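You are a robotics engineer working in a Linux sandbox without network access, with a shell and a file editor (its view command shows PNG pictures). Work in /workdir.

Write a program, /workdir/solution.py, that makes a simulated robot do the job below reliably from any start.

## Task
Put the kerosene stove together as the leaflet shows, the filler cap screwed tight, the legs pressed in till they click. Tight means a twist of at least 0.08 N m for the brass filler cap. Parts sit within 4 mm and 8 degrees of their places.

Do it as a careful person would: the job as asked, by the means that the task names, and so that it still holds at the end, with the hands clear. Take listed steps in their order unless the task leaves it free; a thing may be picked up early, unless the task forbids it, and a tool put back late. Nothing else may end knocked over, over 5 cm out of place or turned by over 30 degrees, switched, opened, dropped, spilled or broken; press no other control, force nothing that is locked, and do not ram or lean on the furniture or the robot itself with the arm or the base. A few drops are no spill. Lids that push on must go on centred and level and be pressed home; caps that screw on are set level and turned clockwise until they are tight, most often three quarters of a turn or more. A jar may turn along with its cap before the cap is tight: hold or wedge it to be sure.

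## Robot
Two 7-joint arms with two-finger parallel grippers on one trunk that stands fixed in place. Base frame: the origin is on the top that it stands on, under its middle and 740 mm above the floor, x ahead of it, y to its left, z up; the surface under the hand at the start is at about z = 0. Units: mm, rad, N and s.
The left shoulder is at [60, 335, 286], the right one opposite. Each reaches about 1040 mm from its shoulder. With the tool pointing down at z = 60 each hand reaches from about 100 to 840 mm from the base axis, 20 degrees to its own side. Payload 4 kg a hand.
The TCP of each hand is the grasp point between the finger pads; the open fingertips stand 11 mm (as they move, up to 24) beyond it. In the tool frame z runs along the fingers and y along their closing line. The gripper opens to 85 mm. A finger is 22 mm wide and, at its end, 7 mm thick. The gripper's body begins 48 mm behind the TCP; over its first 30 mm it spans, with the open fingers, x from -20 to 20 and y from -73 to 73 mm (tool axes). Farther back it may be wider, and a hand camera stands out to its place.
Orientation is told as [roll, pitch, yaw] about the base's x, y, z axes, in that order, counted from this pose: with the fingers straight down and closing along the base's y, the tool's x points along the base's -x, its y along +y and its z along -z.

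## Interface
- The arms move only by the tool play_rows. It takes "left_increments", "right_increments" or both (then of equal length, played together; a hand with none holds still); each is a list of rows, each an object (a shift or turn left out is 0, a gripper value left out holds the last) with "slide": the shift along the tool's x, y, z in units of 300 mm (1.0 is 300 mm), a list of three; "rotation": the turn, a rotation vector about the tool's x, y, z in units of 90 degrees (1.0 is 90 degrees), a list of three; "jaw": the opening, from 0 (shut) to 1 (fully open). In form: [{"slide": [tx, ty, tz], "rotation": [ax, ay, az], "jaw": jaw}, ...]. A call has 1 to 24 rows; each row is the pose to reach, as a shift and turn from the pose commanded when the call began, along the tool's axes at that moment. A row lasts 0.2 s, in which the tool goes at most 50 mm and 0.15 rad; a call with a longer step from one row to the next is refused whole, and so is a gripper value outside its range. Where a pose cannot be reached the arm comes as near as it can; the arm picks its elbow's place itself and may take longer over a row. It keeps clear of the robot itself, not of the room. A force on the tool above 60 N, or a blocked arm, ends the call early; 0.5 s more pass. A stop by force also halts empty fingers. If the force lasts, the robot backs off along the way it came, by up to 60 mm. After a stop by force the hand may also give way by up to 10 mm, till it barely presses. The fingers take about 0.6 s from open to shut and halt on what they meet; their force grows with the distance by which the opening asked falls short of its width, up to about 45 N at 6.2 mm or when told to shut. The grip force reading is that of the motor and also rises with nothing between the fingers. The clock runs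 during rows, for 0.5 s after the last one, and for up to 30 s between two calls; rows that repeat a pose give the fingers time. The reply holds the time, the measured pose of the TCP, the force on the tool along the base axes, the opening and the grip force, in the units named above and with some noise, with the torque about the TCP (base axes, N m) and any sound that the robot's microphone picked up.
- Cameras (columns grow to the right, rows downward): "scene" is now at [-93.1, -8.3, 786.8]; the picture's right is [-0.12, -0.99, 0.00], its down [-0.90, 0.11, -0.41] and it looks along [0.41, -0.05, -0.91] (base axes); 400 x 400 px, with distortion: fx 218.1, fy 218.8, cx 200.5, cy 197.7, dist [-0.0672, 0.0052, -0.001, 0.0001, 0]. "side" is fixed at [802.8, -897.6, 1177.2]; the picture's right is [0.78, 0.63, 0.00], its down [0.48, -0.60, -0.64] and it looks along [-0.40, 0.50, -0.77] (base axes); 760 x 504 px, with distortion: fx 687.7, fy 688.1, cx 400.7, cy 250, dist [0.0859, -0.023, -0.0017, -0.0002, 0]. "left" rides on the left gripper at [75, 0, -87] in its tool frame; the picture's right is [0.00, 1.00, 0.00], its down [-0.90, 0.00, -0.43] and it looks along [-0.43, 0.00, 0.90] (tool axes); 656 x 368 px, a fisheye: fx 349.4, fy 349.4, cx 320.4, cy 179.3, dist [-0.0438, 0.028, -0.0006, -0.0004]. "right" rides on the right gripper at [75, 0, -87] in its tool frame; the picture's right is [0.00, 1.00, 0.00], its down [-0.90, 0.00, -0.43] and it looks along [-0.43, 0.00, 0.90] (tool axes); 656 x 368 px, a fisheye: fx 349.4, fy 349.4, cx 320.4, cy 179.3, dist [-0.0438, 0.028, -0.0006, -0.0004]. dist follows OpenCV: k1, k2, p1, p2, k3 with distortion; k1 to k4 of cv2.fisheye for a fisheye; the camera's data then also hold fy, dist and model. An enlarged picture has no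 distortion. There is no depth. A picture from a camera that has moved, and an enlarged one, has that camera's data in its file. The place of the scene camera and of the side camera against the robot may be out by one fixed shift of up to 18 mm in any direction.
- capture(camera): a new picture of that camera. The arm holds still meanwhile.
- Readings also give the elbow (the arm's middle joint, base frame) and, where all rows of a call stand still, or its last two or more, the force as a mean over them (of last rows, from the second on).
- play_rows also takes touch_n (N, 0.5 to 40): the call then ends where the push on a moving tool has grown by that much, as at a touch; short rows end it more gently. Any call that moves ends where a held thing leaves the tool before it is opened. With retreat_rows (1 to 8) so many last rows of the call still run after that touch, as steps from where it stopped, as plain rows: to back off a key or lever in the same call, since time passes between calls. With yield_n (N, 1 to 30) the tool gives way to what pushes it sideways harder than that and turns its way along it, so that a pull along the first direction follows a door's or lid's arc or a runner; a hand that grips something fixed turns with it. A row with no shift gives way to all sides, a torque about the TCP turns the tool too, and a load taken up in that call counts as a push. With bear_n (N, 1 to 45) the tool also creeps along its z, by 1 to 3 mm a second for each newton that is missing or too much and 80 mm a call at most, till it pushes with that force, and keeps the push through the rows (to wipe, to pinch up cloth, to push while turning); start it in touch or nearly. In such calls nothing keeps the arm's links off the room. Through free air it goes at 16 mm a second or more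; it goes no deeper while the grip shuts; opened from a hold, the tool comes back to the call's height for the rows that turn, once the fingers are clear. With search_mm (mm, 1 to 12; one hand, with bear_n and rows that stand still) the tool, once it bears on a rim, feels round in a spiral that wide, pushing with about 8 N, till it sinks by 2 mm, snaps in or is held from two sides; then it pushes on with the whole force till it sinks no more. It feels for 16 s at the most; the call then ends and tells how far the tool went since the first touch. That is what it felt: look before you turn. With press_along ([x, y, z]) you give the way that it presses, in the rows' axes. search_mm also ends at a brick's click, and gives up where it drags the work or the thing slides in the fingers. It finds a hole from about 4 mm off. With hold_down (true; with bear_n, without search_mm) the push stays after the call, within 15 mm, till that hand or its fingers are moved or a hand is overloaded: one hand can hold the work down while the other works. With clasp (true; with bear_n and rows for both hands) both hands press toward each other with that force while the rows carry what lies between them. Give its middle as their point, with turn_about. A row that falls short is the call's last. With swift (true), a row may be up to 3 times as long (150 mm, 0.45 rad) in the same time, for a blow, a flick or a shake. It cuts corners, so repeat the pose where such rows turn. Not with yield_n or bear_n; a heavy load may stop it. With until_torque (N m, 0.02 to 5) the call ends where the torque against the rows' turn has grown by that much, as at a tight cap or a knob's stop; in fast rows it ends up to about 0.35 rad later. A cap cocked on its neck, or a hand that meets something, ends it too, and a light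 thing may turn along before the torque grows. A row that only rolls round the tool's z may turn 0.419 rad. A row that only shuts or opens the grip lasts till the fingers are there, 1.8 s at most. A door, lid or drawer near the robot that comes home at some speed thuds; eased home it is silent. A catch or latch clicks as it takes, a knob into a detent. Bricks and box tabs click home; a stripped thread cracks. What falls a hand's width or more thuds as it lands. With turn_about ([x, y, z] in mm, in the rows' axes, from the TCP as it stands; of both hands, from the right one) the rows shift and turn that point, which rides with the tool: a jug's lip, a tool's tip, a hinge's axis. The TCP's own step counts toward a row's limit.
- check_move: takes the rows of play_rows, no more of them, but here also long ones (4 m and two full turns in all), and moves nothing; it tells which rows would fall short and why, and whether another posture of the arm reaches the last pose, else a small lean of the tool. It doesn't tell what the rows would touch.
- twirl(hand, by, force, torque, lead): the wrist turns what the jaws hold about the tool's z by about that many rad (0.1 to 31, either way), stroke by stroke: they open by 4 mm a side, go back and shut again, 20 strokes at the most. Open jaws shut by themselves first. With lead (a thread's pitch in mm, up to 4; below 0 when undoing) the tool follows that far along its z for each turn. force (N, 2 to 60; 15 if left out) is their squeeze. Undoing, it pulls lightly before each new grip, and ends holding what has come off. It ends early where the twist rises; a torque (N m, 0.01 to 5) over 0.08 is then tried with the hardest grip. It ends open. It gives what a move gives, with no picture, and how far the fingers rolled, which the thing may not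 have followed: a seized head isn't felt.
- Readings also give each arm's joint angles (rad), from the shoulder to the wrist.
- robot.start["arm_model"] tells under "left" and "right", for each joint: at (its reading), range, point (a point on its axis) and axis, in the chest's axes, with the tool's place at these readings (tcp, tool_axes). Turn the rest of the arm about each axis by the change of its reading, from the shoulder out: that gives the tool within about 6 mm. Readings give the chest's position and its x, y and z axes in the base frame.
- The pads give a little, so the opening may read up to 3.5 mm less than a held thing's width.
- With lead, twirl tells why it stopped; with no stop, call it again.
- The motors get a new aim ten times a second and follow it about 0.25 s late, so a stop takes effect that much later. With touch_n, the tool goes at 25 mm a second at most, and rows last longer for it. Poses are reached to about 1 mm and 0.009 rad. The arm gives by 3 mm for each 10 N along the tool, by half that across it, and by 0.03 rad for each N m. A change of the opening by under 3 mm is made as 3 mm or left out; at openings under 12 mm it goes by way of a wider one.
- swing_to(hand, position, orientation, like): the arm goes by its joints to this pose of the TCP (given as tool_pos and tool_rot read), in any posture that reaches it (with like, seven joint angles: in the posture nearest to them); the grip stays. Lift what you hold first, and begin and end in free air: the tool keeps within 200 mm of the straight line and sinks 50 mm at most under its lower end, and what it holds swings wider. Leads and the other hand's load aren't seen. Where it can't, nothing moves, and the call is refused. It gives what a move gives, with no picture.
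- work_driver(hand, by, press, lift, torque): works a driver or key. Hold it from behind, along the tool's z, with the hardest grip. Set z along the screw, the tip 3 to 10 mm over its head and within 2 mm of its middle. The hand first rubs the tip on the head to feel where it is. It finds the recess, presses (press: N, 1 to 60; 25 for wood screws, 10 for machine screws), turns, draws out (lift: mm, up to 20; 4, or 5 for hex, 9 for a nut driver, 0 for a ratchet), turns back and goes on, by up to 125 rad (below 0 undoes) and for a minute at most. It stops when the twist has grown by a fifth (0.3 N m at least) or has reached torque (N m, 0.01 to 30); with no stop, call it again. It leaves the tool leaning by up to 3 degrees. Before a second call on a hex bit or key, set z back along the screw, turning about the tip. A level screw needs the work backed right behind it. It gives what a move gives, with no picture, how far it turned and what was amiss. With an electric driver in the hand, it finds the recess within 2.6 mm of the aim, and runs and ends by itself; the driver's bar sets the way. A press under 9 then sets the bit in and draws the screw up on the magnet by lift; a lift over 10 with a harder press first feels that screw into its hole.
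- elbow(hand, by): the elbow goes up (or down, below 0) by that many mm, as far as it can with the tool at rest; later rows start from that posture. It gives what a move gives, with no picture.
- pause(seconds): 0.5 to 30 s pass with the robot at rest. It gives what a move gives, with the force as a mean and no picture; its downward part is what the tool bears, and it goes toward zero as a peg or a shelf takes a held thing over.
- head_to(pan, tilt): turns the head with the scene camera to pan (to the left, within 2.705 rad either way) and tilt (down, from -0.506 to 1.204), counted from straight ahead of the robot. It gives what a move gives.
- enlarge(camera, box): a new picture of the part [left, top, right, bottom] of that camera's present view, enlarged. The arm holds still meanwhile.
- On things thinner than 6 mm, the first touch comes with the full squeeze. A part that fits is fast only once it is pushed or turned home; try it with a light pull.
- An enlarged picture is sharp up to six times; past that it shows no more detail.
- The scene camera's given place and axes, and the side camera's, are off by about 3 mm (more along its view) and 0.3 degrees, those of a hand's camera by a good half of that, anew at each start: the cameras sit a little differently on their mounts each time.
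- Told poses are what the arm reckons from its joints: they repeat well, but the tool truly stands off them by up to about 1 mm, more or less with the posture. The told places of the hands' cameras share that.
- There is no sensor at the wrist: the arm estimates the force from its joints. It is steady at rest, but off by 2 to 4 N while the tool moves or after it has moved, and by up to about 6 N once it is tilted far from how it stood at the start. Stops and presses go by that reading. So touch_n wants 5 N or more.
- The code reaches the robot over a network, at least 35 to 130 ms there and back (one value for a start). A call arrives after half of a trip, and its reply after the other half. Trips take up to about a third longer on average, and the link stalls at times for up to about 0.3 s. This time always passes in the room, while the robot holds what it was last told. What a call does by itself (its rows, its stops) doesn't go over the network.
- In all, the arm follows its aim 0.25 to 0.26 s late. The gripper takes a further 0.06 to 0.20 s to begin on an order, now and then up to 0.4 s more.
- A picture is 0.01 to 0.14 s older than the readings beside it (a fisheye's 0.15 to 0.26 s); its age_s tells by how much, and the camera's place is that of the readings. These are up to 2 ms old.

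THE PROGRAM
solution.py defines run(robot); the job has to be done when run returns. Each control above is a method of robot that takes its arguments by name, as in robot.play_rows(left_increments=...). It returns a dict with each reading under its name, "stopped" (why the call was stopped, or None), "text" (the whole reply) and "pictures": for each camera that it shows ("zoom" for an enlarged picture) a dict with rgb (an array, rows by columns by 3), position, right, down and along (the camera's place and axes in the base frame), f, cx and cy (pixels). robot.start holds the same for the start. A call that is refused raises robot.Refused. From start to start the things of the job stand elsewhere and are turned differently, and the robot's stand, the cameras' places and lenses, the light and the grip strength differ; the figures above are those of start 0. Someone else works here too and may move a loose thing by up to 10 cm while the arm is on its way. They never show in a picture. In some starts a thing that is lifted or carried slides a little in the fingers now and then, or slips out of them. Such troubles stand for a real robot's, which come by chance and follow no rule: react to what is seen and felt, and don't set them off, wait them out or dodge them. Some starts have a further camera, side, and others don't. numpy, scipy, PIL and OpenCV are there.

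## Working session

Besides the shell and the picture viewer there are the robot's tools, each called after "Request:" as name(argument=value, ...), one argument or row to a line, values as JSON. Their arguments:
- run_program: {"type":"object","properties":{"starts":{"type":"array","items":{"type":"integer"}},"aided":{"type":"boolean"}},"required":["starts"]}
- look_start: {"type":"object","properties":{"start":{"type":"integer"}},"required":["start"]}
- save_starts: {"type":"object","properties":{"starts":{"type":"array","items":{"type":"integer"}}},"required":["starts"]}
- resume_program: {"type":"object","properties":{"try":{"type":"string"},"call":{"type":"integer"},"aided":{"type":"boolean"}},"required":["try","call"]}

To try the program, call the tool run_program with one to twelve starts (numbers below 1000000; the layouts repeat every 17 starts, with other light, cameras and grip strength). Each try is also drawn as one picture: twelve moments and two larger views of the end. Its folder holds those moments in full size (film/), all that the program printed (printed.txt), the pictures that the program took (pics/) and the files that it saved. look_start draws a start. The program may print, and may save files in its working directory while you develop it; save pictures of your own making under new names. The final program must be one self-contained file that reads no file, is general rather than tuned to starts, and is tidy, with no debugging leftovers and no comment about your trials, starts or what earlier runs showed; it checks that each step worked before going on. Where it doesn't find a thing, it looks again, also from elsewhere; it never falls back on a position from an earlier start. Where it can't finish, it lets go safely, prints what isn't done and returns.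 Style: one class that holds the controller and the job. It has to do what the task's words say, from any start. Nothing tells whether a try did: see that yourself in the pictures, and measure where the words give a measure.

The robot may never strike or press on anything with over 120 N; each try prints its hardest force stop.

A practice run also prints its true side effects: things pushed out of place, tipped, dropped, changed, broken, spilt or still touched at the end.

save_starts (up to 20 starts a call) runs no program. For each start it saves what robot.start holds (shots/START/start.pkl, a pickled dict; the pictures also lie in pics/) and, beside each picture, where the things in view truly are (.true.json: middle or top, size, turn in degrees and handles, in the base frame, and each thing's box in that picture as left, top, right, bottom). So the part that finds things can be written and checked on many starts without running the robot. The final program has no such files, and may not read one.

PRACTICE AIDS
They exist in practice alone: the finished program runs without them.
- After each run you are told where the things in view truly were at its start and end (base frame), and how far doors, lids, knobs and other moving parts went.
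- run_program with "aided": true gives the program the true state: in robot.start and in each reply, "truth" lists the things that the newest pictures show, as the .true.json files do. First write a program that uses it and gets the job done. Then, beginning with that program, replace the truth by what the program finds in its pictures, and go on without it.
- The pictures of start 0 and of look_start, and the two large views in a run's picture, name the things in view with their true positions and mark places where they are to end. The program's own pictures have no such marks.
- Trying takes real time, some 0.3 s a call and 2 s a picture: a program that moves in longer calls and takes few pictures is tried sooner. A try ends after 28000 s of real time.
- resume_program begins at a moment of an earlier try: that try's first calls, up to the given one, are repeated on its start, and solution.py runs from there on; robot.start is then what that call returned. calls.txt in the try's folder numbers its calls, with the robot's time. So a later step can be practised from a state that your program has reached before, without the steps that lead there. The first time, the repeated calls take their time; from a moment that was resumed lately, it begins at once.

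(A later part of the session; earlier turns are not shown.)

Request:
run_program(
  starts=[42,45,57,59,60,61,62,64],
  aided=false,
)

```text
start 42: the program ran to its end; ended at 1230 s after 635 calls; force stops 0; side effects: none; picture: runs/036_start42/film.png
truly, at the start (base frame, mm): stiff wick middle [103.0, 250.0, 33.0], turned -74.0 degrees; stiff wick middle [142.0, 261.0, 33.0], turned -74.0 degrees; stiff wick middle [114.0, 212.0, 33.0], turned -74.0 degrees; stiff wick middle [153.0, 223.0, 33.0], turned -74.0 degrees; stiff wick middle [125.0, 174.0, 33.0], turned -74.0 degrees; stiff wick middle [164.0, 185.0, 33.0], turned -74.0 degrees; narrow flame tube middle [413.0, 212.0, 40.0], turned 69.0 degrees; brass flame spreader middle [248.0, 500.0, 13.0], turned 113.0 degrees; wide flame tube middle [402.0, 384.0, 44.0], turned -47.0 degrees; stove top ring middle [377.0, -207.0, 8.0], turned -90.0 degrees; iron pot rest middle [227.0, -326.0, 15.0], turned 128.0 degrees; iron pot rest middle [386.0, -450.0, 15.0], turned -13.0 degrees; iron pot rest middle [295.0, -440.0, 15.0], turned 16.0 degrees; brass filler cap middle [179.0, 398.0, 9.0], turned -131.0 degrees; stove leg middle [216.0, -149.0, 74.0], turned -107.0 degrees; stove leg middle [203.0, -192.0, 74.0], turned -107.0 degrees
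truly, at the end (base frame, mm): stiff wick middle [320.0, 11.0, 79.0], turned -60.0 degrees; stiff wick middle [290.0, -6.0, 79.0], turned 20.0 degrees; stiff wick middle [261.0, 11.0, 79.0], turned -105.0 degrees; stiff wick middle [261.0, 45.0, 79.0], turned -90.0 degrees; stiff wick middle [290.0, 62.0, 79.0], turned -90.0 degrees; stiff wick middle [319.0, 45.0, 79.0], turned -90.0 degrees; narrow flame tube middle [290.0, 28.0, 119.0], turned 39.0 degrees; brass flame spreader middle [291.0, 28.0, 165.0], turned 53.0 degrees; wide flame tube middle [290.0, 29.0, 123.0], turned -122.0 degrees; stove top ring middle [290.0, 28.0, 184.0], turned -90.0 degrees; iron pot rest middle [321.0, 80.0, 197.0], turned 60.0 degrees; iron pot rest middle [320.0, -24.0, 197.0], turned -60.0 degrees; iron pot rest middle [230.0, 28.0, 197.0], turned 179.0 degrees; brass filler cap middle [204.0, 28.0, 59.0], turned -82.0 degrees; stove leg middle [365.0, 28.0, 120.0], turned 30.0 degrees; stove leg middle [253.0, 93.0, 120.0], turned 74.0 degrees
the ring slipped out of the left hand
The stove is together.

start 45: the program ran to its end; ended at 1169 s after 610 calls; force stops 0; side effects: none; picture: runs/036_start45/film.png
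truly, at the start (base frame, mm): stiff wick middle [175.0, 166.0, 33.0], turned -110.0 degrees; stiff wick middle [213.0, 152.0, 33.0], turned -110.0 degrees; stiff wick middle [162.0, 128.0, 33.0], turned -110.0 degrees; stiff wick middle [199.0, 114.0, 33.0], turned -110.0 degrees; stiff wick middle [148.0, 91.0, 33.0], turned -110.0 degrees; stiff wick middle [185.0, 77.0, 33.0], turned -110.0 degrees; narrow flame tube middle [275.0, 352.0, 40.0], turned 173.0 degrees; brass flame spreader middle [427.0, 380.0, 13.0], turned 133.0 degrees; wide flame tube middle [462.0, 259.0, 44.0], turned -60.0 degrees; stove top ring middle [412.0, -242.0, 8.0], turned -90.0 degrees; iron pot rest middle [323.0, -394.0, 15.0], turned -34.0 degrees; iron pot rest middle [266.0, -432.0, 15.0], turned -47.0 degrees; iron pot rest middle [285.0, -327.0, 15.0], turned -45.0 degrees; brass filler cap middle [357.0, 322.0, 9.0], turned 160.0 degrees; stove leg middle [230.0, -167.0, 74.0], turned -94.0 degrees; stove leg middle [227.0, -211.0, 74.0], turned -94.0 degrees
truly, at the end (base frame, mm): stiff wick middle [356.0, -24.0, 79.0], turned -135.0 degrees; stiff wick middle [298.0, 10.0, 79.0], turned -135.0 degrees; stiff wick middle [327.0, -42.0, 79.0], turned -135.0 degrees; stiff wick middle [327.0, 27.0, 79.0], turned -135.0 degrees; stiff wick middle [297.0, -25.0, 79.0], turned -135.0 degrees; stiff wick middle [356.0, 10.0, 79.0], turned -135.0 degrees; narrow flame tube middle [327.0, -7.0, 119.0], turned 144.0 degrees; brass flame spreader middle [327.0, -7.0, 165.0], turned 73.0 degrees; wide flame tube middle [327.0, -8.0, 123.0], turned -105.0 degrees; stove top ring middle [327.0, -7.0, 184.0], turned -90.0 degrees; iron pot rest middle [267.0, -7.0, 197.0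], turned 180.0 degrees; iron pot rest middle [357.0, -60.0, 197.0], turned -60.0 degrees; iron pot rest middle [357.0, 45.0, 197.0], turned 60.0 degrees; brass filler cap middle [241.0, -8.0, 59.0], turned 106.0 degrees; stove leg middle [402.0, -7.0, 120.0], turned -30.0 degrees; stove leg middle [289.0, 57.0, 120.0], turned 76.0 degrees
The stove is together.

start 57: the program ran to its end; ended at 1360 s after 707 calls; force stops 0; side effects: none; picture: runs/036_start57/film.png
truly, at the start (base frame, mm): stiff wick middle [164.0, 323.0, 33.0], turned -125.0 degrees; stiff wick middle [196.0, 300.0, 33.0], turned -125.0 degrees; stiff wick middle [141.0, 291.0, 33.0], turned -125.0 degrees; stiff wick middle [173.0, 268.0, 33.0], turned -125.0 degrees; stiff wick middle [118.0, 258.0, 33.0], turned -125.0 degrees; stiff wick middle [150.0, 235.0, 33.0], turned -125.0 degrees; narrow flame tube middle [384.0, 289.0, 40.0], turned -144.0 degrees; brass flame spreader middle [41.0, 431.0, 13.0], turned -43.0 degrees; wide flame tube middle [363.0, 406.0, 44.0], turned 55.0 degrees; stove top ring middle [341.0, -101.0, 8.0], turned -90.0 degrees; iron pot rest middle [177.0, -323.0, 15.0], turned 141.0 degrees; iron pot rest middle [29.0, -106.0, 15.0], turned -41.0 degrees; iron pot rest middle [121.0, -211.0, 15.0], turned -66.0 degrees; brass filler cap middle [138.0, 520.0, 9.0], turned -96.0 degrees; stove leg middle [146.0, 23.0, 74.0], turned -119.0 degrees; stove leg middle [124.0, -17.0, 74.0], turned -119.0 degrees
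truly, at the end (base frame, mm): stiff wick middle [285.0, 118.0, 79.0], turned -60.0 degrees; stiff wick middle [226.0, 151.0, 79.0], turned -135.0 degrees; stiff wick middle [256.0, 101.0, 79.0], turned -60.0 degrees; stiff wick middle [256.0, 169.0, 79.0], turned -135.0 degrees; stiff wick middle [226.0, 118.0, 79.0], turned -91.0 degrees; stiff wick middle [285.0, 152.0, 79.0], turned -135.0 degrees; narrow flame tube middle [256.0, 134.0, 119.0], turned 171.0 degrees; brass flame spreader middle [257.0, 134.0, 165.0], turned 153.0 degrees; wide flame tube middle [257.0, 134.0, 123.0], turned 30.0 degrees; stove top ring middle [256.0, 134.0, 184.0], turned 30.0 degrees; iron pot rest middle [285.0, 82.0, 197.0], turned -60.0 degrees; iron pot rest middle [287.0, 186.0, 197.0], turned 60.0 degrees; iron pot rest middle [195.0, 135.0, 197.0], turned 180.0 degrees; brass filler cap middle [170.0, 135.0, 59.0], turned -167.0 degrees; stove leg middle [331.0, 134.0, 120.0], turned -150.0 degrees; stove leg middle [218.0, 199.0, 120.0], turned -30.0 degrees
the wide tube is not where it was
The stove is together.

start 59: the program ran to its end; ended at 1181 s after 637 calls; force stops 0; side effects: none; picture: runs/036_start59/film.png
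truly, at the start (base frame, mm): stiff wick middle [103.0, 250.0, 33.0], turned -74.0 degrees; stiff wick middle [142.0, 261.0, 33.0], turned -74.0 degrees; stiff wick middle [114.0, 212.0, 33.0], turned -74.0 degrees; stiff wick middle [153.0, 223.0, 33.0], turned -74.0 degrees; stiff wick middle [125.0, 174.0, 33.0], turned -74.0 degrees; stiff wick middle [164.0, 185.0, 33.0], turned -74.0 degrees; narrow flame tube middle [413.0, 212.0, 40.0], turned 69.0 degrees; brass flame spreader middle [248.0, 500.0, 13.0], turned 113.0 degrees; wide flame tube middle [402.0, 384.0, 44.0], turned -47.0 degrees; stove top ring middle [377.0, -207.0, 8.0], turned -90.0 degrees; iron pot rest middle [227.0, -326.0, 15.0], turned 128.0 degrees; iron pot rest middle [386.0, -450.0, 15.0], turned -13.0 degrees; iron pot rest middle [295.0, -440.0, 15.0], turned 16.0 degrees; brass filler cap middle [179.0, 398.0, 9.0], turned -131.0 degrees; stove leg middle [216.0, -149.0, 74.0], turned -107.0 degrees; stove leg middle [203.0, -192.0, 74.0], turned -107.0 degrees
truly, at the end (base frame, mm): stiff wick middle [322.0, 12.0, 79.0], turned -60.0 degrees; stiff wick middle [292.0, -5.0, 79.0], turned 30.0 degrees; stiff wick middle [263.0, 12.0, 79.0], turned -105.0 degrees; stiff wick middle [263.0, 45.0, 79.0], turned -90.0 degrees; stiff wick middle [292.0, 63.0, 79.0], turned -90.0 degrees; stiff wick middle [322.0, 46.0, 79.0], turned -90.0 degrees; narrow flame tube middle [292.0, 28.0, 119.0], turned 38.0 degrees; brass flame spreader middle [292.0, 28.0, 165.0], turned 38.0 degrees; wide flame tube middle [293.0, 29.0, 123.0], turned -93.0 degrees; stove top ring middle [292.0, 29.0, 184.0], turned -90.0 degrees; iron pot rest middle [322.0, 81.0, 197.0], turned 60.0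 degrees; iron pot rest middle [322.0, -24.0, 197.0], turned -60.0 degrees; iron pot rest middle [232.0, 28.0, 197.0], turned -180.0 degrees; brass filler cap middle [206.0, 29.0, 59.0], turned -75.0 degrees; stove leg middle [367.0, 28.0, 120.0], turned 30.0 degrees; stove leg middle [255.0, 94.0, 120.0], turned 75.0 degrees
The stove is together.

start 60: the program ran to its end; ended at 1273 s after 662 calls; force stops 0; side effects: none; picture: runs/036_start60/film.png
truly, at the start (base frame, mm): stiff wick middle [280.0, 306.0, 33.0], turned -110.0 degrees; stiff wick middle [317.0, 292.0, 33.0], turned -110.0 degrees; stiff wick middle [266.0, 269.0, 33.0], turned -110.0 degrees; stiff wick middle [303.0, 255.0, 33.0], turned -110.0 degrees; stiff wick middle [252.0, 231.0, 33.0], turned -110.0 degrees; stiff wick middle [289.0, 217.0, 33.0], turned -110.0 degrees; narrow flame tube middle [318.0, 422.0, 40.0], turned 163.0 degrees; brass flame spreader middle [451.0, 390.0, 13.0], turned 71.0 degrees; wide flame tube middle [533.0, 204.0, 44.0], turned -140.0 degrees; stove top ring middle [377.0, -207.0, 8.0], turned -90.0 degrees; iron pot rest middle [155.0, -222.0, 15.0], turned 145.0 degrees; iron pot rest middle [145.0, -86.0, 15.0], turned 112.0 degrees; iron pot rest middle [228.0, -440.0, 15.0], turned -134.0 degrees; brass filler cap middle [140.0, 359.0, 9.0], turned -18.0 degrees; stove leg middle [235.0, -143.0, 74.0], turned -89.0 degrees; stove leg middle [235.0, -188.0, 74.0], turned -89.0 degrees
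truly, at the end (base frame, mm): stiff wick middle [322.0, 12.0, 79.0], turned -135.0 degrees; stiff wick middle [292.0, -6.0, 79.0], turned -119.0 degrees; stiff wick middle [263.0, 11.0, 79.0], turned -120.0 degrees; stiff wick middle [263.0, 46.0, 79.0], turned -109.0 degrees; stiff wick middle [293.0, 63.0, 79.0], turned -119.0 degrees; stiff wick middle [322.0, 45.0, 79.0], turned -112.0 degrees; narrow flame tube middle [292.0, 28.0, 119.0], turned 89.0 degrees; brass flame spreader middle [292.0, 28.0, 165.0], turned 11.0 degrees; wide flame tube middle [293.0, 28.0, 123.0], turned 177.0 degrees; stove top ring middle [292.0, 28.0, 184.0], turned -90.0 degrees; iron pot rest middle [232.0, 28.0, 197.0], turned 179.0 degrees; iron pot rest middle [323.0, 81.0, 197.0], turned 60.0 degrees; iron pot rest middle [322.0, -25.0, 197.0], turned -60.0 degrees; brass filler cap middle [206.0, 28.0, 59.0], turned -29.0 degrees; stove leg middle [367.0, 28.0, 120.0], turned 30.0 degrees; stove leg middle [255.0, 93.0, 120.0], turned 76.0 degrees
no spreader is where one seemed to be
The stove is together.

start 61: the program ran to its end; ended at 1542 s after 742 calls; force stops 0; side effects: none; picture: runs/036_start61/film.png
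truly, at the start (base frame, mm): stiff wick middle [113.0, -4.0, 33.0], turned -82.0 degrees; stiff wick middle [152.0, 2.0, 33.0], turned -82.0 degrees; stiff wick middle [118.0, -44.0, 33.0], turned -82.0 degrees; stiff wick middle [158.0, -38.0, 33.0], turned -82.0 degrees; stiff wick middle [124.0, -83.0, 33.0], turned -82.0 degrees; stiff wick middle [163.0, -78.0, 33.0], turned -82.0 degrees; narrow flame tube middle [466.0, -88.0, 40.0], turned 52.0 degrees; brass flame spreader middle [269.0, 146.0, 13.0], turned -49.0 degrees; wide flame tube middle [388.0, 84.0, 44.0], turned -77.0 degrees; stove top ring middle [377.0, -419.0, 8.0], turned -90.0 degrees; iron pot rest middle [284.0, -571.0, 15.0], turned 108.0 degrees; iron pot rest middle [32.0, -421.0, 15.0], turned 152.0 degrees; iron pot rest middle [249.0, -624.0, 15.0], turned 85.0 degrees; brass filler cap middle [50.0, 86.0, 9.0], turned -71.0 degrees; stove leg middle [206.0, -350.0, 74.0], turned -71.0 degrees; stove leg middle [220.0, -393.0, 74.0], turned -71.0 degrees
truly, at the end (base frame, mm): stiff wick middle [322.0, -202.0, 79.0], turned 44.0 degrees; stiff wick middle [293.0, -218.0, 79.0], turned -75.0 degrees; stiff wick middle [263.0, -201.0, 79.0], turned -45.0 degrees; stiff wick middle [294.0, -150.0, 79.0], turned -75.0 degrees; stiff wick middle [264.0, -167.0, 79.0], turned -75.0 degrees; stiff wick middle [322.0, -167.0, 79.0], turned -75.0 degrees; narrow flame tube middle [294.0, -184.0, 119.0], turned 37.0 degrees; brass flame spreader middle [294.0, -184.0, 165.0], turned -79.0 degrees; wide flame tube middle [293.0, -184.0, 123.0], turned -78.0 degrees; stove top ring middle [293.0, -184.0, 184.0], turned -91.0 degrees; iron pot rest middle [324.0, -132.0, 197.0],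 turned 59.0 degrees; iron pot rest middle [322.0, -237.0, 197.0], turned -62.0 degrees; iron pot rest middle [232.0, -183.0, 197.0], turned 179.0 degrees; brass filler cap middle [207.0, -183.0, 59.0], turned -13.0 degrees; stove leg middle [368.0, -184.0, 120.0], turned -105.0 degrees; stove leg middle [256.0, -118.0, 120.0], turned -44.0 degrees
the fingers did not shut on the cap
the cap is not where it was
the right hand has no free way
the right arm cannot get out of the way
the right arm cannot get out of the way
the right arm cannot get out of the way
a place cannot be looked at
the right arm cannot get out of the way
the right arm cannot get out of the way
the right arm cannot get out of the way
the right arm cannot get out of the way
the right arm cannot get out of the way
no cap is where one seemed to be
no cap is where one seemed to be
The stove is together.

start 62: the program ran to its end; ended at 1481 s after 755 calls; force stops 0; side effects: none; picture: runs/036_start62/film.png
truly, at the start (base frame, mm): stiff wick middle [175.0, 166.0, 33.0], turned -110.0 degrees; stiff wick middle [213.0, 152.0, 33.0], turned -110.0 degrees; stiff wick middle [162.0, 128.0, 33.0], turned -110.0 degrees; stiff wick middle [199.0, 114.0, 33.0], turned -110.0 degrees; stiff wick middle [148.0, 91.0, 33.0], turned -110.0 degrees; stiff wick middle [185.0, 77.0, 33.0], turned -110.0 degrees; narrow flame tube middle [275.0, 352.0, 40.0], turned 173.0 degrees; brass flame spreader middle [427.0, 380.0, 13.0], turned 133.0 degrees; wide flame tube middle [462.0, 259.0, 44.0], turned -60.0 degrees; stove top ring middle [412.0, -242.0, 8.0], turned -90.0 degrees; iron pot rest middle [323.0, -394.0, 15.0], turned -34.0 degrees; iron pot rest middle [266.0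, -432.0, 15.0], turned -47.0 degrees; iron pot rest middle [285.0, -327.0, 15.0], turned -45.0 degrees; brass filler cap middle [357.0, 322.0, 9.0], turned 160.0 degrees; stove leg middle [230.0, -167.0, 74.0], turned -94.0 degrees; stove leg middle [227.0, -211.0, 74.0], turned -94.0 degrees
truly, at the end (base frame, mm): stiff wick middle [355.0, -24.0, 79.0], turned -135.0 degrees; stiff wick middle [297.0, 10.0, 79.0], turned -136.0 degrees; stiff wick middle [326.0, -41.0, 79.0], turned -135.0 degrees; stiff wick middle [327.0, 27.0, 79.0], turned -135.0 degrees; stiff wick middle [297.0, -24.0, 79.0], turned -135.0 degrees; stiff wick middle [356.0, 10.0, 79.0], turned -135.0 degrees; narrow flame tube middle [327.0, -7.0, 119.0], turned 144.0 degrees; brass flame spreader middle [327.0, -8.0, 165.0], turned 73.0 degrees; wide flame tube middle [327.0, -7.0, 123.0], turned -94.0 degrees; stove top ring middle [326.0, -7.0, 184.0], turned -89.0 degrees; iron pot rest middle [356.0, 45.0, 197.0], turned 61.0 degrees; iron pot rest middle [265.0, -8.0, 197.0], turned -179.0 degrees; iron pot rest middle [357.0, -60.0, 197.0], turned -60.0 degrees; brass filler cap middle [241.0, -7.0, 59.0], turned 118.0 degrees; stove leg middle [401.0, -7.0, 120.0], turned -30.0 degrees; stove leg middle [289.0, 58.0, 120.0], turned 74.0 degrees
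the wide tube slipped out of the left hand
the leg did not come up with the hand
the leg does not go down where it should
the leg cannot be put there as it is held
the leg cannot be put there as it is held
the leg cannot be put there as it is held
the leg cannot be put there as it is held
the rest slipped out of the left hand
The stove is together.

start 64: the program ran to its end; ended at 1164 s after 608 calls; force stops 0; side effects: none; picture: runs/036_start64/film.png
truly, at the start (base frame, mm): stiff wick middle [133.0, 267.0, 33.0], turned -64.0 degrees; stiff wick middle [169.0, 285.0, 33.0], turned -64.0 degrees; stiff wick middle [151.0, 231.0, 33.0], turned -64.0 degrees; stiff wick middle [187.0, 249.0, 33.0], turned -64.0 degrees; stiff wick middle [168.0, 195.0, 33.0], turned -64.0 degrees; stiff wick middle [204.0, 213.0, 33.0], turned -64.0 degrees; narrow flame tube middle [499.0, 313.0, 40.0], turned -49.0 degrees; brass flame spreader middle [522.0, 219.0, 13.0], turned -72.0 degrees; wide flame tube middle [338.0, 381.0, 44.0], turned 57.0 degrees; stove top ring middle [412.0, -171.0, 8.0], turned -90.0 degrees; iron pot rest middle [115.0, -169.0, 15.0], turned 91.0 degrees; iron pot rest middle [406.0, -421.0, 15.0], turned 88.0 degrees; iron pot rest middle [152.0, -238.0, 15.0], turned 169.0 degrees; brass filler cap middle [240.0, 301.0, 9.0], turned -55.0 degrees; stove leg middle [185.0, -42.0, 74.0], turned -91.0 degrees; stove leg middle [184.0, -87.0, 74.0], turned -91.0 degrees
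truly, at the end (base frame, mm): stiff wick middle [357.0, 47.0, 79.0], turned -42.0 degrees; stiff wick middle [328.0, 30.0, 79.0], turned 15.0 degrees; stiff wick middle [298.0, 47.0, 79.0], turned -90.0 degrees; stiff wick middle [298.0, 81.0, 79.0], turned -75.0 degrees; stiff wick middle [328.0, 98.0, 79.0], turned -91.0 degrees; stiff wick middle [357.0, 81.0, 79.0], turned -90.0 degrees; narrow flame tube middle [327.0, 63.0, 119.0], turned -93.0 degrees; brass flame spreader middle [327.0, 62.0, 165.0], turned -103.0 degrees; wide flame tube middle [328.0, 63.0, 123.0], turned 27.0 degrees; stove top ring middle [327.0, 64.0, 184.0], turned -91.0 degrees; iron pot rest middle [359.0, 116.0, 197.0], turned 59.0 degrees; iron pot rest middle [357.0, 11.0, 197.0], turned -61.0 degrees; iron pot rest middle [267.0, 65.0, 197.0], turned 179.0 degrees; brass filler cap middle [241.0, 64.0, 59.0], turned -71.0 degrees; stove leg middle [402.0, 63.0, 120.0], turned 30.0 degrees; stove leg middle [290.0, 129.0, 120.0], turned 74.0 degrees
The stove is together.
```

```bash
cd /workdir; ls; ls runs | tail -20; wc -l dev/src/*.py; cat dev/build.sh
```

```text
__pycache__
dev
pics
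runs
shots
solution.py
start0
034_start37
034_start38
035_start39
035_start40
035_start41
035_start42
035_start43
035_start44
035_start45
035_start46
035_start47
035_start48
036_start42
036_start45
036_start57
036_start59
036_start60
036_start61
036_start62
036_start64
   427 dev/src/a_geometry.py
   169 dev/src/b_vision.py
   309 dev/src/b_vision2.py
    77 dev/src/c_arm.py
   100 dev/src/d_grips.py
   531 dev/src/e_class.py
   591 dev/src/f_parts.py
  2204 total
#!/bin/bash
cd /workdir/dev; cat src/*.py > stove.py; cat stove.py "$@" > ../solution.py; python3 -m py_compile ../solution.py
```

```bash
cd /workdir; cat dev/src/e_class.py
```

```text
# ---------------------------------------------------------------- the job

class StoveBuilder:
    """Drives both arms to put the stove together."""

    def __init__(self, robot):
        self.robot, self.now = robot, robot.start
        self.arms = {hand: arm_geometry(self.now["arm_model"][hand], self.now["chest position"]) for hand in HANDS}
        self.pillars = {hand: arm_things(arm, np.zeros(7))[:2] for hand, arm in self.arms.items()}
        self.lenses = {hand: self.now["pictures"][hand] for hand in HANDS}
        self.mounts = {hand: inverse(self.tool(hand)) @ camera_pose(self.lenses[hand]) for hand in HANDS}
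        self.corrections = {hand: np.eye(4) for hand in HANDS}
        self.calibrated = set()
        self.table = table_outline(self.now["pictures"]["scene"])
        self.bounds = elbow_room(self.table)
        self.tank, self.things, self.lost = new_thing("tank"), [], []
        self.held, self.way_out = dict.fromkeys(HANDS), dict.fromkeys(HANDS, Z)
        self.steps = [Record(kind=kind, base=base, place=place, depth=depth, part=None, done=False, tries=0)
                      for kind, base, place, depth in STEPS]
        self.goals, self.shunned, self.phantoms = [], [], []
        self.trail = {hand: [] for hand in HANDS}
        self.moved, self.snapped = True, False

    # ------------------------------------------------------------ readings and moves

    def act(self, control, **arguments):
        """Call a control that moves something, keep its readings, and see that no load has slipped out."""
        self.now = getattr(self.robot, control)(**arguments)
        self.moved = control != "pause"
        self.snapped |= "snap" in self.now["text"]
        for hand, part in self.held.items():
            if part:
                part.pose = self.tool(hand) @ part.in_hand
                if self.opening(hand) < 0.4 * part.grip.width:
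                    self.held[hand] = None
                    self.lose(part)
                    raise RuntimeError(f"the {part.kind} slipped out of the {hand} hand")
        return self.now

    def attempt(self, step, *arguments):
        """Whether a step works.  If not, the pose last gone to is shunned from then on."""
        try:
            step(*arguments)
        except (RuntimeError, ValueError, LookupError, self.robot.Refused) as trouble:
            print(trouble)
            self.shunned += self.goals[-1:]
            return False
        return True

    def dislike(self, hand, tool):
        """A cost for tool poses near or under those at which something went wrong, and more if turned alike."""
        return sum(1 + 2 * (np.abs(pose - tool)[:3, :3].max() < 0.4) for side, pose in self.shunned
                   if side == hand and np.linalg.norm((pose - tool)[:2, 3]) < 30)

    def tool(self, hand):
        rotation = Rotation.from_euler("xyz", self.now[hand + "_tool_rot"]).as_matrix() @ DOWN
        return frame(self.now[hand + "_tool_pos"], rotation)

    def joints(self, hand):
        return np.array(self.now[hand + "_joint angles"])

    def opening(self, hand):
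        return self.now[hand + "_gripper_width"]

    def rows(self, hand, goal, step):
        """Rows that take the tool straight to a pose, with steps of at most that many mm."""
        move = inverse(self.tool(hand)) @ goal
        rotation = Rotation.from_matrix(move[:3, :3]).as_rotvec()
        count = int(min(24, max(np.linalg.norm(move[:3, 3]) / step, np.linalg.norm(rotation) / 0.12) + 1))
        return [{"slide": (move[:3, 3] * part / 300).tolist(), "rotation": (rotation * part / (np.pi / 2)).tolist()}
                for part in np.arange(1, count + 1) / count]

    def line(self, hand, goal, step=30.0, **options):
        """Move straight to a pose.  Gives why the move was stopped, or None."""
        return self.act("play_rows", **{hand + "_increments": self.rows(hand, goal, step)}, **options)["stopped"]

    def reach(self, hand, goal, tolerance=2.0, point=(0, 0, 0)):
        """Move straight to a pose through free air, and correct till a point of the tool frame is there."""
        for _ in range(4):
            tool = self.tool(hand)
            miss = carried(goal, point) - carried(tool, point)
            askew = Rotation.from_matrix(goal[:3, :3] @ tool[:3, :3].T).magnitude() > 0.013
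            if not askew and np.linalg.norm(miss * (1, 1, 0.4)) < tolerance:
                return
            wary = {"touch_n": 14} if self.held[hand] and miss[2] < 5 else {}
            gain = 1 if np.abs(miss).max() > 1.2 else 0.7
            stopped = self.line(hand, goal if askew else shifted(tool, gain * miss), **wary)
            if stopped:
                raise RuntimeError(f"the {hand} hand was stopped: {stopped}")
        if np.linalg.norm(self.tool(hand)[:3, 3] - goal[:3, 3]) > 4:
            raise RuntimeError(f"the {hand} hand fell short")

    def push(self, hand, shift, step, touch):
        """Go straight by a shift until the force has grown by touch.  Gives how many mm were left."""
        goal = shifted(self.tool(hand), shift)
        self.line(hand, goal, step, touch_n=touch)
        return (goal - self.tool(hand))[:3, 3] @ unit(shift)

    def roll(self, hand, angle, step, lead=0.0):
        """Turn the tool about its z, following a thread of that lead."""
        angles = np.linspace(0, angle, int(abs(angle) / step) + 2)[1:]
        rows = [{"slide": [0, 0, lead * part / (2 * np.pi) / 300], "rotation": [0, 0, part / (np.pi / 2)]}
                for part in angles.tolist()]
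        if self.act("play_rows", **{hand + "_increments": rows})["stopped"]:
            raise RuntimeError(f"the {hand} hand was stopped: {self.now['stopped']}")

    def set_jaw(self, hand, opening):
        self.act("play_rows", **{hand + "_increments": [{"jaw": float(np.clip(opening / 85, 0, 1))}] * 2})

    # ------------------------------------------------------------ paths

    def body(self, hand):
        """An arm's links and its gripper as things."""
        gripper = Record(kind="hand", model=hand_model(round(self.opening(hand))), pose=self.tool(hand))
        return arm_things(self.arms[hand], self.joints(hand)) + [gripper]

    def standing(self, *but):
        """The things that are in no hand, but for those named."""
        return [thing for thing in self.things if not any(thing is other for other in (*but, *self.held.values()))]

    def of_kind(self, kind):
        return [thing for thing in self.things if thing.kind == kind]

    def stove(self, *but):
        """The tank and the parts that are on it, but for those named."""
        return [self.tank] + [thing for thing in self.standing(self.tank, *but) if thing.fitted]

    def floor(self):
        """The height above which the hands miss the things whose places are not known."""
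        return max((sought.model.high[2] + 20 for sought in self.lost), default=0.0)

    def from_walls(self, places):
        """For each set of places of an arm's joints, how far the arm stays inside its bounds."""
        return -(outside(self.bounds, places[:, 3:]) + (58, 52, 52, 100, 75)).max(1)

    def room(self, hand, joints, other_arm, floor=0.0):
        """The least distances from an arm and its load in the postures: to things, and to the robot or the walls."""
        places, tools = forward(self.arms[hand], joints)
        points = hand_model(round(self.opening(hand))).skin[::5]
        if self.held[hand]:
            points = np.vstack([points, carried(self.held[hand].in_hand, self.held[hand].model.skin[::5])])
        points, things, robot = carried(tools, points), self.standing(), [MAST, *other_arm]
        balls, radii = arm_balls(places)
        return np.array([
            min(gap(points, things), gap(balls[:, 6:], things, radii[6:]), points[..., 2].min() - floor),
            min(gap(points, [self.pillars[hand][0], *robot], 8.0), gap(balls[:, 6:], robot, radii[6:] + 8),
                self.from_walls(places).min())])

    def posture(self, hand, tool, near):
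        """The handiest joint angles for a tool pose when coming from others, and their cost."""
        joints, cost = postures(self.arms[hand], tool)
        if len(joints):
            cost = cost + np.abs(joints - near) @ (0.2, 0.2, 0.2, 0.2, 0.2, 0.2, 0.1)
            cost[self.from_walls(forward(self.arms[hand], joints)[0]) < 15] = np.inf
        return (joints[cost.argmin()], cost.min()) if np.isfinite(cost).any() else (None, np.inf)

    def sweep(self, first, last):
        """The postures that a swing goes through."""
        return np.linspace(first, last, int(np.abs(last - first) @ (25, 25, 15, 20, 12, 12, 6)) + 2)

    def route(self, hand, here, goal, other_arm):
        """A free way from a posture to a tool pose: how far to rise first, and the postures to swing through."""
        start, at_start = forward(self.arms[hand], here)[1][0], self.room(hand, here, other_arm)
        shoulder = self.arms[hand].points[1]
        middle = (start[:3, 3] + goal[:3, 3]) / 2 - shoulder
        detours = [None] + [tool_pose(shoulder + polar(400, np.arctan2(middle[1], middle[0]) * share, 90), yaw)
                            for share in (1, 0) for yaw in (np.pi, np.pi / 2, -np.pi / 2)]
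        for detour in detours + self.trail[hand][-2:]:
            close = []
            for height in np.arange(min(start[2, 3], goal[2, 3]), 420, 30):
                rise, above = max(0, height - start[2, 3]), shifted(goal, Z * max(0, height - goal[2, 3]))
                stops = [here if rise < 1 else self.posture(hand, shifted(start, rise * Z), here)[0]]
                for pose in (detour, above, goal):
                    if pose is not None and stops[-1] is not None:
                        stops.append(self.posture(hand, pose, stops[-1])[0])
                if stops[-1] is None or np.abs(stops[-1] - stops[-2])[[3, 5, 6]].max() > 1.2:
                    continue
                up, *swings, down = (self.sweep(a, b) for a, b in zip([here, *stops], stops))
                at_goal = np.maximum(self.room(hand, stops[-1], other_arm), (-np.inf, 4))
                at_ends = self.room(hand, np.vstack([up, down]), other_arm)
                if any(at_ends < np.minimum(np.minimum(at_start, at_goal) - 1, 4)):
                    break
                free = self.room(hand, np.vstack(swings), other_arm, self.floor())
                if free[0] > 1 and all(free > np.minimum(at_ends - 1.5, 14)):
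                    close.append((free[0], rise, swings))
                    if free[0] > 14:
                        break
            if close:
                return max(close, key=lambda way: way[0])[1:]
        return None

    def can_get(self, hand, here, goal):
        """Whether there is a way from a posture to a tool pose once the other arm has moved aside."""
        return self.route(hand, here, goal, self.pillars[OTHER[hand]]) is not None

    def travel(self, hand, goal):
        """Bring the tool to a pose by a free way, moving the other arm aside if need be."""
        self.goals.append((hand, goal))
        route = self.route(hand, self.joints(hand), goal, self.body(OTHER[hand]))
        if route is None:
            self.park(OTHER[hand], goal)
            route = self.route(hand, self.joints(hand), goal, self.body(OTHER[hand]))
        if route is None:
            raise RuntimeError(f"the {hand} hand has no free way")
        self.follow(hand, route, goal)

    def swing(self, hand, first, last):
        """Go from one posture to another by the joints or, where the robot will not, in short straight moves."""
        tools = forward(self.arms[hand], np.linspace(first, last, int(np.abs(last - first).max() / 0.2) + 2))[1]
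        angles = Rotation.from_matrix(tools[-1, :3, :3] @ DOWN).as_euler("xyz")
        try:
            self.act("swing_to", hand=hand, position=tools[-1, :3, 3].tolist(), orientation=angles.tolist(),
                     like=last.tolist())
        except self.robot.Refused:
            for tool in tools[1:]:
                self.reach(hand, tool, 5.0)
        else:
            if self.now["stopped"]:
                raise RuntimeError(f"the {hand} hand was stopped: {self.now['stopped']}")

    def follow(self, hand, route, goal):
        """Go along a route and on to its goal."""
        rise, paths = route
        self.trail[hand].append(self.tool(hand))
        self.reach(hand, shifted(self.tool(hand), rise * Z), 5.0)
        for path in paths:
            stops = np.linspace(path[0], path[-1], int(np.abs(path[-1] - path[0])[:6].max() / 1.1) + 2)
            for first, last in zip(stops, stops[1:]):
                self.swing(hand, first, last)
        self.reach(hand, goal, 3.0)

    def park(self, hand, *busy):
        """Take an arm up and away from the stove and from the poses that the other one needs."""
        other_arm, shoulder, choices = self.body(OTHER[hand]), self.arms[hand].points[1], []
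        avoided = np.array([pose[:3, 3] for pose in busy] + [thing.pose[:3, 3] for thing in self.of_kind("tank")])
        for bearing in np.arange(-30, 106, 15) * DEG * np.sign(shoulder[1]):
            for radius in (260, 340):
                place = shoulder + polar(radius, bearing, 105)
                apart = np.linalg.norm((avoided - place)[:, :2], axis=1).min(initial=420)
                for yaw in np.arange(0, 360, 45) * DEG:
                    tool = tool_pose(place, yaw)
                    joints, cost = self.posture(hand, tool, self.joints(hand))
                    if joints is not None and self.room(hand, joints, other_arm).min() > 15:
                        choices.append((cost - apart / 60, len(choices), tool))
        for _, _, tool in sorted(choices)[:15]:
            route = self.route(hand, self.joints(hand), tool, other_arm)
            if route:
                return self.follow(hand, route, tool)
        raise RuntimeError(f"the {hand} arm cannot get out of the way")

    def take_turn(self, hand, *busy):
        """See that the other arm leaves this one room at the stove and at the poses."""
        other = OTHER[hand]
        tool = self.tool(other)
        places = [pose[:3, 3] for pose in busy] + [thing.pose[:3, 3] for thing in self.of_kind("tank")]
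        if tool[2, 3] < 330 or any(np.linalg.norm((place - tool[:3, 3])[:2]) < 300 for place in places):
            self.park(other, *busy)

    # ------------------------------------------------------------ looking

    def eye(self, hand, tool):
        """The pose of a hand's camera at a tool pose."""
        return tool @ self.mounts[hand] @ self.corrections[hand]

    def view(self, hand, points=None):
        """A picture of a hand's camera: all of it, or enlarged around some points."""
        if self.moved:
            self.act("pause", seconds=0.5)
        if points is None:
            picture, scale = self.robot.capture(camera=hand)["pictures"][hand], 1.0
        else:
            picture = self.robot.enlarge(camera=hand, box=self.window(hand, points))["pictures"]["zoom"]
            scale = min(1.0, np.linalg.norm(points.mean(0) - picture["position"]) / picture["f"] / FINEST)
        robot = [MAST, *self.body(OTHER[hand]), *[self.body(hand)[k] for k in (0, 1, 4)]]
        return Record(rgb=cv2.resize(picture["rgb"], None, fx=scale, fy=scale, interpolation=cv2.INTER_AREA),
                      pose=camera_pose(picture) @ self.corrections[hand], f=picture["f"] * scale,
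                      centre=(picture["cx"] * scale - 0.5, picture["cy"] * scale - 0.5), robot=robot, cache={},
                      fisheye=picture["dist"] if picture.get("model") == "fisheye" else None)

    def window(self, hand, points):
        """The box of a hand camera's picture that holds the points."""
        lens = self.lenses[hand]
        whole = Record(pose=self.eye(hand, self.tool(hand)), f=lens["f"], centre=(lens["cx"], lens["cy"]),
                       fisheye=lens["dist"])
        pixels, size = project(whole, points), np.array(lens["rgb"].shape[1::-1])
        low, high = np.clip(pixels.min(0), 0, size), np.clip(pixels.max(0), 0, size)
        half = np.minimum(max((high - low).max() / 2 + 6, 50), size / 2)
        middle = np.clip((low + high) / 2, half, size - half)
        return [int(value) for value in (*(middle - half), *(middle + half))]

    def around(self, thing, margin):
        """Points that span a thing and a margin around it."""
        return np.vstack([surface(thing)[::3] + margin * way for way in (X, -X, Y, -Y)])

    def vantage(self, target, spot, hands=HANDS, sides=()):
        """The hand and tool pose that best bring a target, in plain sight, to a spot of the tool frame.

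        It is seen from above, or from one of the directions given as sides.
        """
        choices = []
        for hand in hands:
            for lean in np.array([0, -20, 20, -40, 40]) * DEG:
                for yaw in np.arange(0, 360, 30) * DEG:
                    tool = tool_pose(target, yaw, lean) @ frame(-np.array(spot))
                    joints, cost = self.posture(hand, tool, self.joints(hand))
                    if joints is not None:
                        sight = self.eye(hand, tool)[:3, 3] - target
                        cost += min((8 * angle_between(sight, side) for side in sides),
                                    default=2 * angle_between(sight, Z))
                        cost += np.linalg.norm(target - self.arms[hand].points[1]) / 150 + self.dislike(hand, tool)
                        choices.append((cost, len(choices), hand, tool, joints))
        probes = target + np.array([(0, 0, 0), (12, 0, 0), (-12, 0, 0), (0, 12, 0), (0, -12, 0)])
        blockers = [MAST, *self.standing(), *(pillar[0] for pillar in self.pillars.values())]
        for _, _, hand, tool, joints in sorted(choices):
            if self.room(hand, joints, self.pillars[OTHER[hand]], self.floor()).min() > 20 \
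                    and hidden(probes, self.eye(hand, tool)[:3, 3], blockers).mean() < 0.5 \
                    and self.can_get(hand, self.joints(hand), tool):
                return hand, tool
        return None, None

    def go_to_see(self, target, spot, hands=HANDS, sides=()):
        """Take a camera to a vantage on a target.  Gives its hand."""
        for _ in range(3):
            hand, tool = self.vantage(target, spot, hands, sides)
            if hand and self.attempt(self.take_turn, hand, tool, frame(target)) \
                    and self.attempt(self.travel, hand, tool):
                return hand
        raise RuntimeError("a place cannot be looked at")

    def look_from(self, sides, target, distance, points):
        """An enlarged picture of some points, taken that far from a target and from one of the sides."""
        return self.view(self.go_to_see(target, (0, 0, distance), sides=sides), points)

    # ------------------------------------------------------------ finding things

    def overlook(self, near=None):
        """Pictures of the table from high up and from a place outward, each of what the earlier ones show least."""
        spots = grid(self.table, 50) + 15 * Z
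        interest = np.ones(len(spots))
        if near is not None:
            interest = 0.02 + np.exp(-((spots - near)[:, :2] ** 2).sum(1) / 120 ** 2)
        closeness = np.exp(-((spots[:, None] - spots) ** 2).sum(2) / (200 if near is None else 90) ** 2)
        for _ in range(22):
            best = (closeness @ interest).argmax()
            interest = interest * (1 - 0.6 * closeness[best])
            hand, tool = self.vantage(spots[best], (-90, 0, 345))
            if hand and self.attempt(self.travel, hand, tool):
                view = self.view(hand)
                interest = interest * (1 - 0.9 * clarity(view, spots, self.things))
                yield view

    def find(self, sought, views, more):
        """Whether some pictures of the table, or else more, show a lost group, and a closer look bears that out."""
        batch = list(views)
        while True:
            guesses = [guess for view in batch for guess in search(sought, [view], self.things, self.table)
                       if guess.merit > SURE / 2 and guess.shown > 0.6]
            fresh = (guess for guess in sorted(guesses, key=lambda guess: -guess.merit)
                     if all(np.linalg.norm(middle(guess) - middle(tried)) > 20 for tried in sought.tried))
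            for guess in islice(fresh, min(len(batch) + 1, 3)):
                sought.tried.append(guess)
                if self.attempt(self.examine, sought, guess):
                    return True
            batch = list(islice(more, 1))
            if not batch:
                return False
            views += batch

    def admit(self, found, pose):
        """Note a lost group as being at a pose."""
        self.things += found.members
        self.lost = [sought for sought in self.lost if sought is not found]
        for member, place in zip(found.members, found.places):
            member.pose = pose @ place
            if member.kind in REVERSIBLE and member.pose[2, 2] < -0.1:
                member.pose = upended(member)

    def close_sight(self, sought, guess, across):
        """The best sight of a lost group near a guess, in a picture from above that leans either way along a line."""
        centre, size, lean = middle(guess), sought.model.size, 0.8 * np.append(across, 0)
        away = max(140 + size / 3, self.floor() + 60 - crown(guess)[2])
        view = self.look_from([Z + lean, Z - lean], crown(guess), away, self.around(guess, 20 + size / 8))
        poses = [twisted(guess.pose, np.array([0, 0, 0, 0, 0, yaw]), centre) for yaw in np.arange(0, 360, 60) * DEG]
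        sights = [seen for seen in search(sought, [view], self.things, square(centre, 0.8 * size + 15), poses)
                  if seen.shown > 0.7 and np.linalg.norm(middle(seen) - centre) < 10 + size / 3
                  and outside(self.table, middle(seen)) < -10]
        for seen in sights:
            seen.merit += max(seen.support - 0.6, 0) * (seen.merit > SURE / 3)
            seen.evidence = evidence([view], seen, self.things)
        least = 0.7 * max([SURE] + [seen.merit for seen in sights])
        sights = [seen for seen in sights if seen.merit > least]
        if not sights:
            raise RuntimeError(f"no {sought.kind} is where one seemed to be")
        return max(sights, key=lambda seen: (seen.merit > SURE, seen.evidence))

    def examine(self, sought, guess):
        """Note a lost group if a close look at its broad side, and in doubt one from its end, bears out a guess."""
        spreads, axes = np.linalg.eigh(np.cov(surface(guess)[:, :2].T))
        seen = self.close_sight(sought, guess, axes[:, 0] * (spreads[1] > 1.6 * spreads[0]))
        if seen.merit < SURE * (1.5 if sought.model.size < 60 else 1.0):
            again = self.close_sight(sought, seen, axes[:, 1])
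            if seen.merit + again.merit < 2 * SURE or np.linalg.norm(middle(again) - middle(seen)) > 8:
                raise RuntimeError(f"what seemed to be the {sought.kind} is not")
            seen = max(seen, again, key=lambda sight: sight.support)
        self.admit(sought, seen.pose)

    def hunt(self, sought, near):
        """Look from all round for a part that may lie on or against others near a place.  Notes the best sight."""
        if np.linalg.norm((near - middle(self.tank))[:2]) < 125:
            near = (near + 2 * middle(self.tank)) / 3
        if any(np.linalg.norm((near - seen.hunted_at)[:2]) < 15 for seen in sought.sights):
            return
        radius = 115 + sought.model.size / 4
        around = [thing for thing in self.things if thing.kind != "leaflet"
                  and np.linalg.norm((middle(thing) - near)[:2]) < radius + 30]
        target = np.append(near[:2], max([crown(thing)[2] for thing in around], default=20))
        points = near * (1, 1, 0) + [polar(radius, angle, z) for angle in range(7) for z in (0, target[2] + 20)]
        views = [self.look_from([polar(0.7, angle * DEG, 1)], target, 200, points) for angle in (45, 135, 225, 315)]
        for view in views if around else ():
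            register(view, around, self.standing(*around))
        guesses = [sought.pose, sought.members[0].origin]
        seen = search_anywhere(sought.model, views, self.things, self.table, near, radius, guesses)
        seen.merit *= 0.7 ** sum(np.linalg.norm(middle(seen) - place) < 12 for place in self.phantoms)
        seen.hunted_at = near
        sought.sights.append(seen)

    def miss(self, sought):
        """Note that a group of things has to be looked for."""
        self.things = [thing for thing in self.things if not any(thing is member for member in sought.members)]
        self.lost.append(sought)

    def lose(self, part):
        """Note that a part has to be looked for by itself, and so have those that it bore."""
        self.miss(group([part]))
        if not part.strayed:
            part.missed_at = middle(part)
        part.fitted, part.strayed, part.block, part.relaid = False, False, None, 0
        for step in self.steps:
            if step.part is part:
                step.part, step.done = None, False
            elif step.part and step.base == part.kind:
                self.lose(step.part)

    def doubt(self, thing, trouble="is not where it was"):
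        """Give up on a thing's place: first together with all that it stands on, the next time by itself."""
        if thing.strayed:
            self.phantoms.append(middle(thing))
        if thing is self.tank or (thing.fitted and not thing.doubts):
            self.miss(group(self.stove()))
        elif thing.block and not thing.doubts:
            self.miss(group([thing.block] + [pin for pin in self.things if pin.block is thing.block]))
        else:
            self.lose(thing)
        thing.doubts += 1
        raise RuntimeError(f"the {thing.kind} {trouble}")

    def pared(self, sought):
        """What is left of a lost group once the parts that are in doubt are looked for by themselves."""
        self.admit(sought, sought.pose)
        first, *others = sought.members
        for member in others:
            if member.doubts and (member.fitted or member.block):
                self.lose(member)
        self.miss(group([first] + [member for member in others if member.fitted or member.block]))
        return self.lost[-1]

    def retrieve(self, sought):
        """Find a lost group again: near its last place, then all over the table, and a part also among other things."""
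        pictures, part, can_fall = self.overlook(middle(sought)), sought.members[0], sought.kind in STANCES
        sought.stances, sought.tried, sought.sights = STANCES.get(sought.kind, sought.stances), [], []

        def unsure(merit):
            return all(seen.merit < merit for seen in sought.sights)

        if self.find(sought, [], islice(pictures, 2)):
            return
        if any(member.doubts for member in sought.members[1:]):
            return self.retrieve(self.pared(sought))
        if can_fall:
            self.attempt(self.hunt, sought, middle(sought))
        if (unsure(2 * SURE) or part.doubts > 1) and self.find(sought, [], pictures):
            return
        likely = [self.tank, *sorted(sought.tried, key=lambda guess: -guess.merit)[:2]]
        for place in [part.missed_at, *map(middle, likely)]:
            if can_fall and unsure(2 * SURE):
                self.attempt(self.hunt, sought, place)
        if unsure(SURE):
            raise RuntimeError(f"the {sought.kind} cannot be found")
        self.admit(sought, max(sought.sights, key=lambda seen: seen.merit).pose)
        part.strayed = True

    def survey(self):
        """Look over the table and find what is on it: large things first, as bits of them resemble the small ones."""
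        for hand in HANDS:
            self.set_jaw(hand, 85)
            self.line(hand, shifted(self.tool(hand), Z * max(0, 370 - self.tool(hand)[2, 3])))
        singles = ("ring", "wide tube", "narrow tube", "spreader", "cap", "rest", "rest", "rest")
        self.lost = [group([new_thing("leaflet")]), stand("leg"), group([self.tank]), stand("wick"),
                     *(group([new_thing(kind)]) for kind in singles)]
        leaflet, views, pictures = self.lost[0], [], self.overlook()
        for view in pictures:
            views.append(view)
            sights = search(leaflet, views, [], self.table) if len(views) >= 8 else []
            if sights and sights[0].merit > SURE * 8 / len(views) and sights[0].shown > 0.8:
                break
        else:
            raise RuntimeError("the leaflet cannot be found")
        self.admit(leaflet, sights[0].pose)
        for sought in list(self.lost):
            if self.find(sought, views, pictures) and sought.kind == "tank":
                all(self.attempt(self.calibrate, hand) for hand in HANDS)

    def calibrate(self, hand):
        """Find how a camera truly sits on its hand, by turning it above the tank."""
        tank, sights = self.tank, []
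        self.go_to_see(crown(tank), (0, 0, 190), [hand])
        wrist, others = self.joints(hand), self.standing(tank)
        for last in sorted((-2.0, 0.0, 2.0), key=lambda angle: -angle * np.sign(wrist[6])):
            joints = np.append(wrist[:6], last + 0.5 * np.sign(wrist[6]))
            self.travel(hand, forward(self.arms[hand], joints)[1][0])
            view = self.view(hand, carried(tank.pose, [polar(98, angle, 60) for angle in np.arange(0, 6.3, 0.4)]))
            seen = Record(model=tank.model, pose=tank.pose)
            if fit([view], seen, others, freedom_of([7 * X, 7 * Y, 4 * Z], [2 * DEG * Z])) > 0.3:
                sights.append((view, seen))
        if len(sights) < 3:
            self.doubt(tank)
        tank.pose, change = hand_eye(sights, others, shifted(sights[-1][1].pose, -Z * sights[-1][1].pose[2, 3]))
        self.corrections[hand] = self.corrections[hand] @ change
        self.calibrated.add(hand)
```

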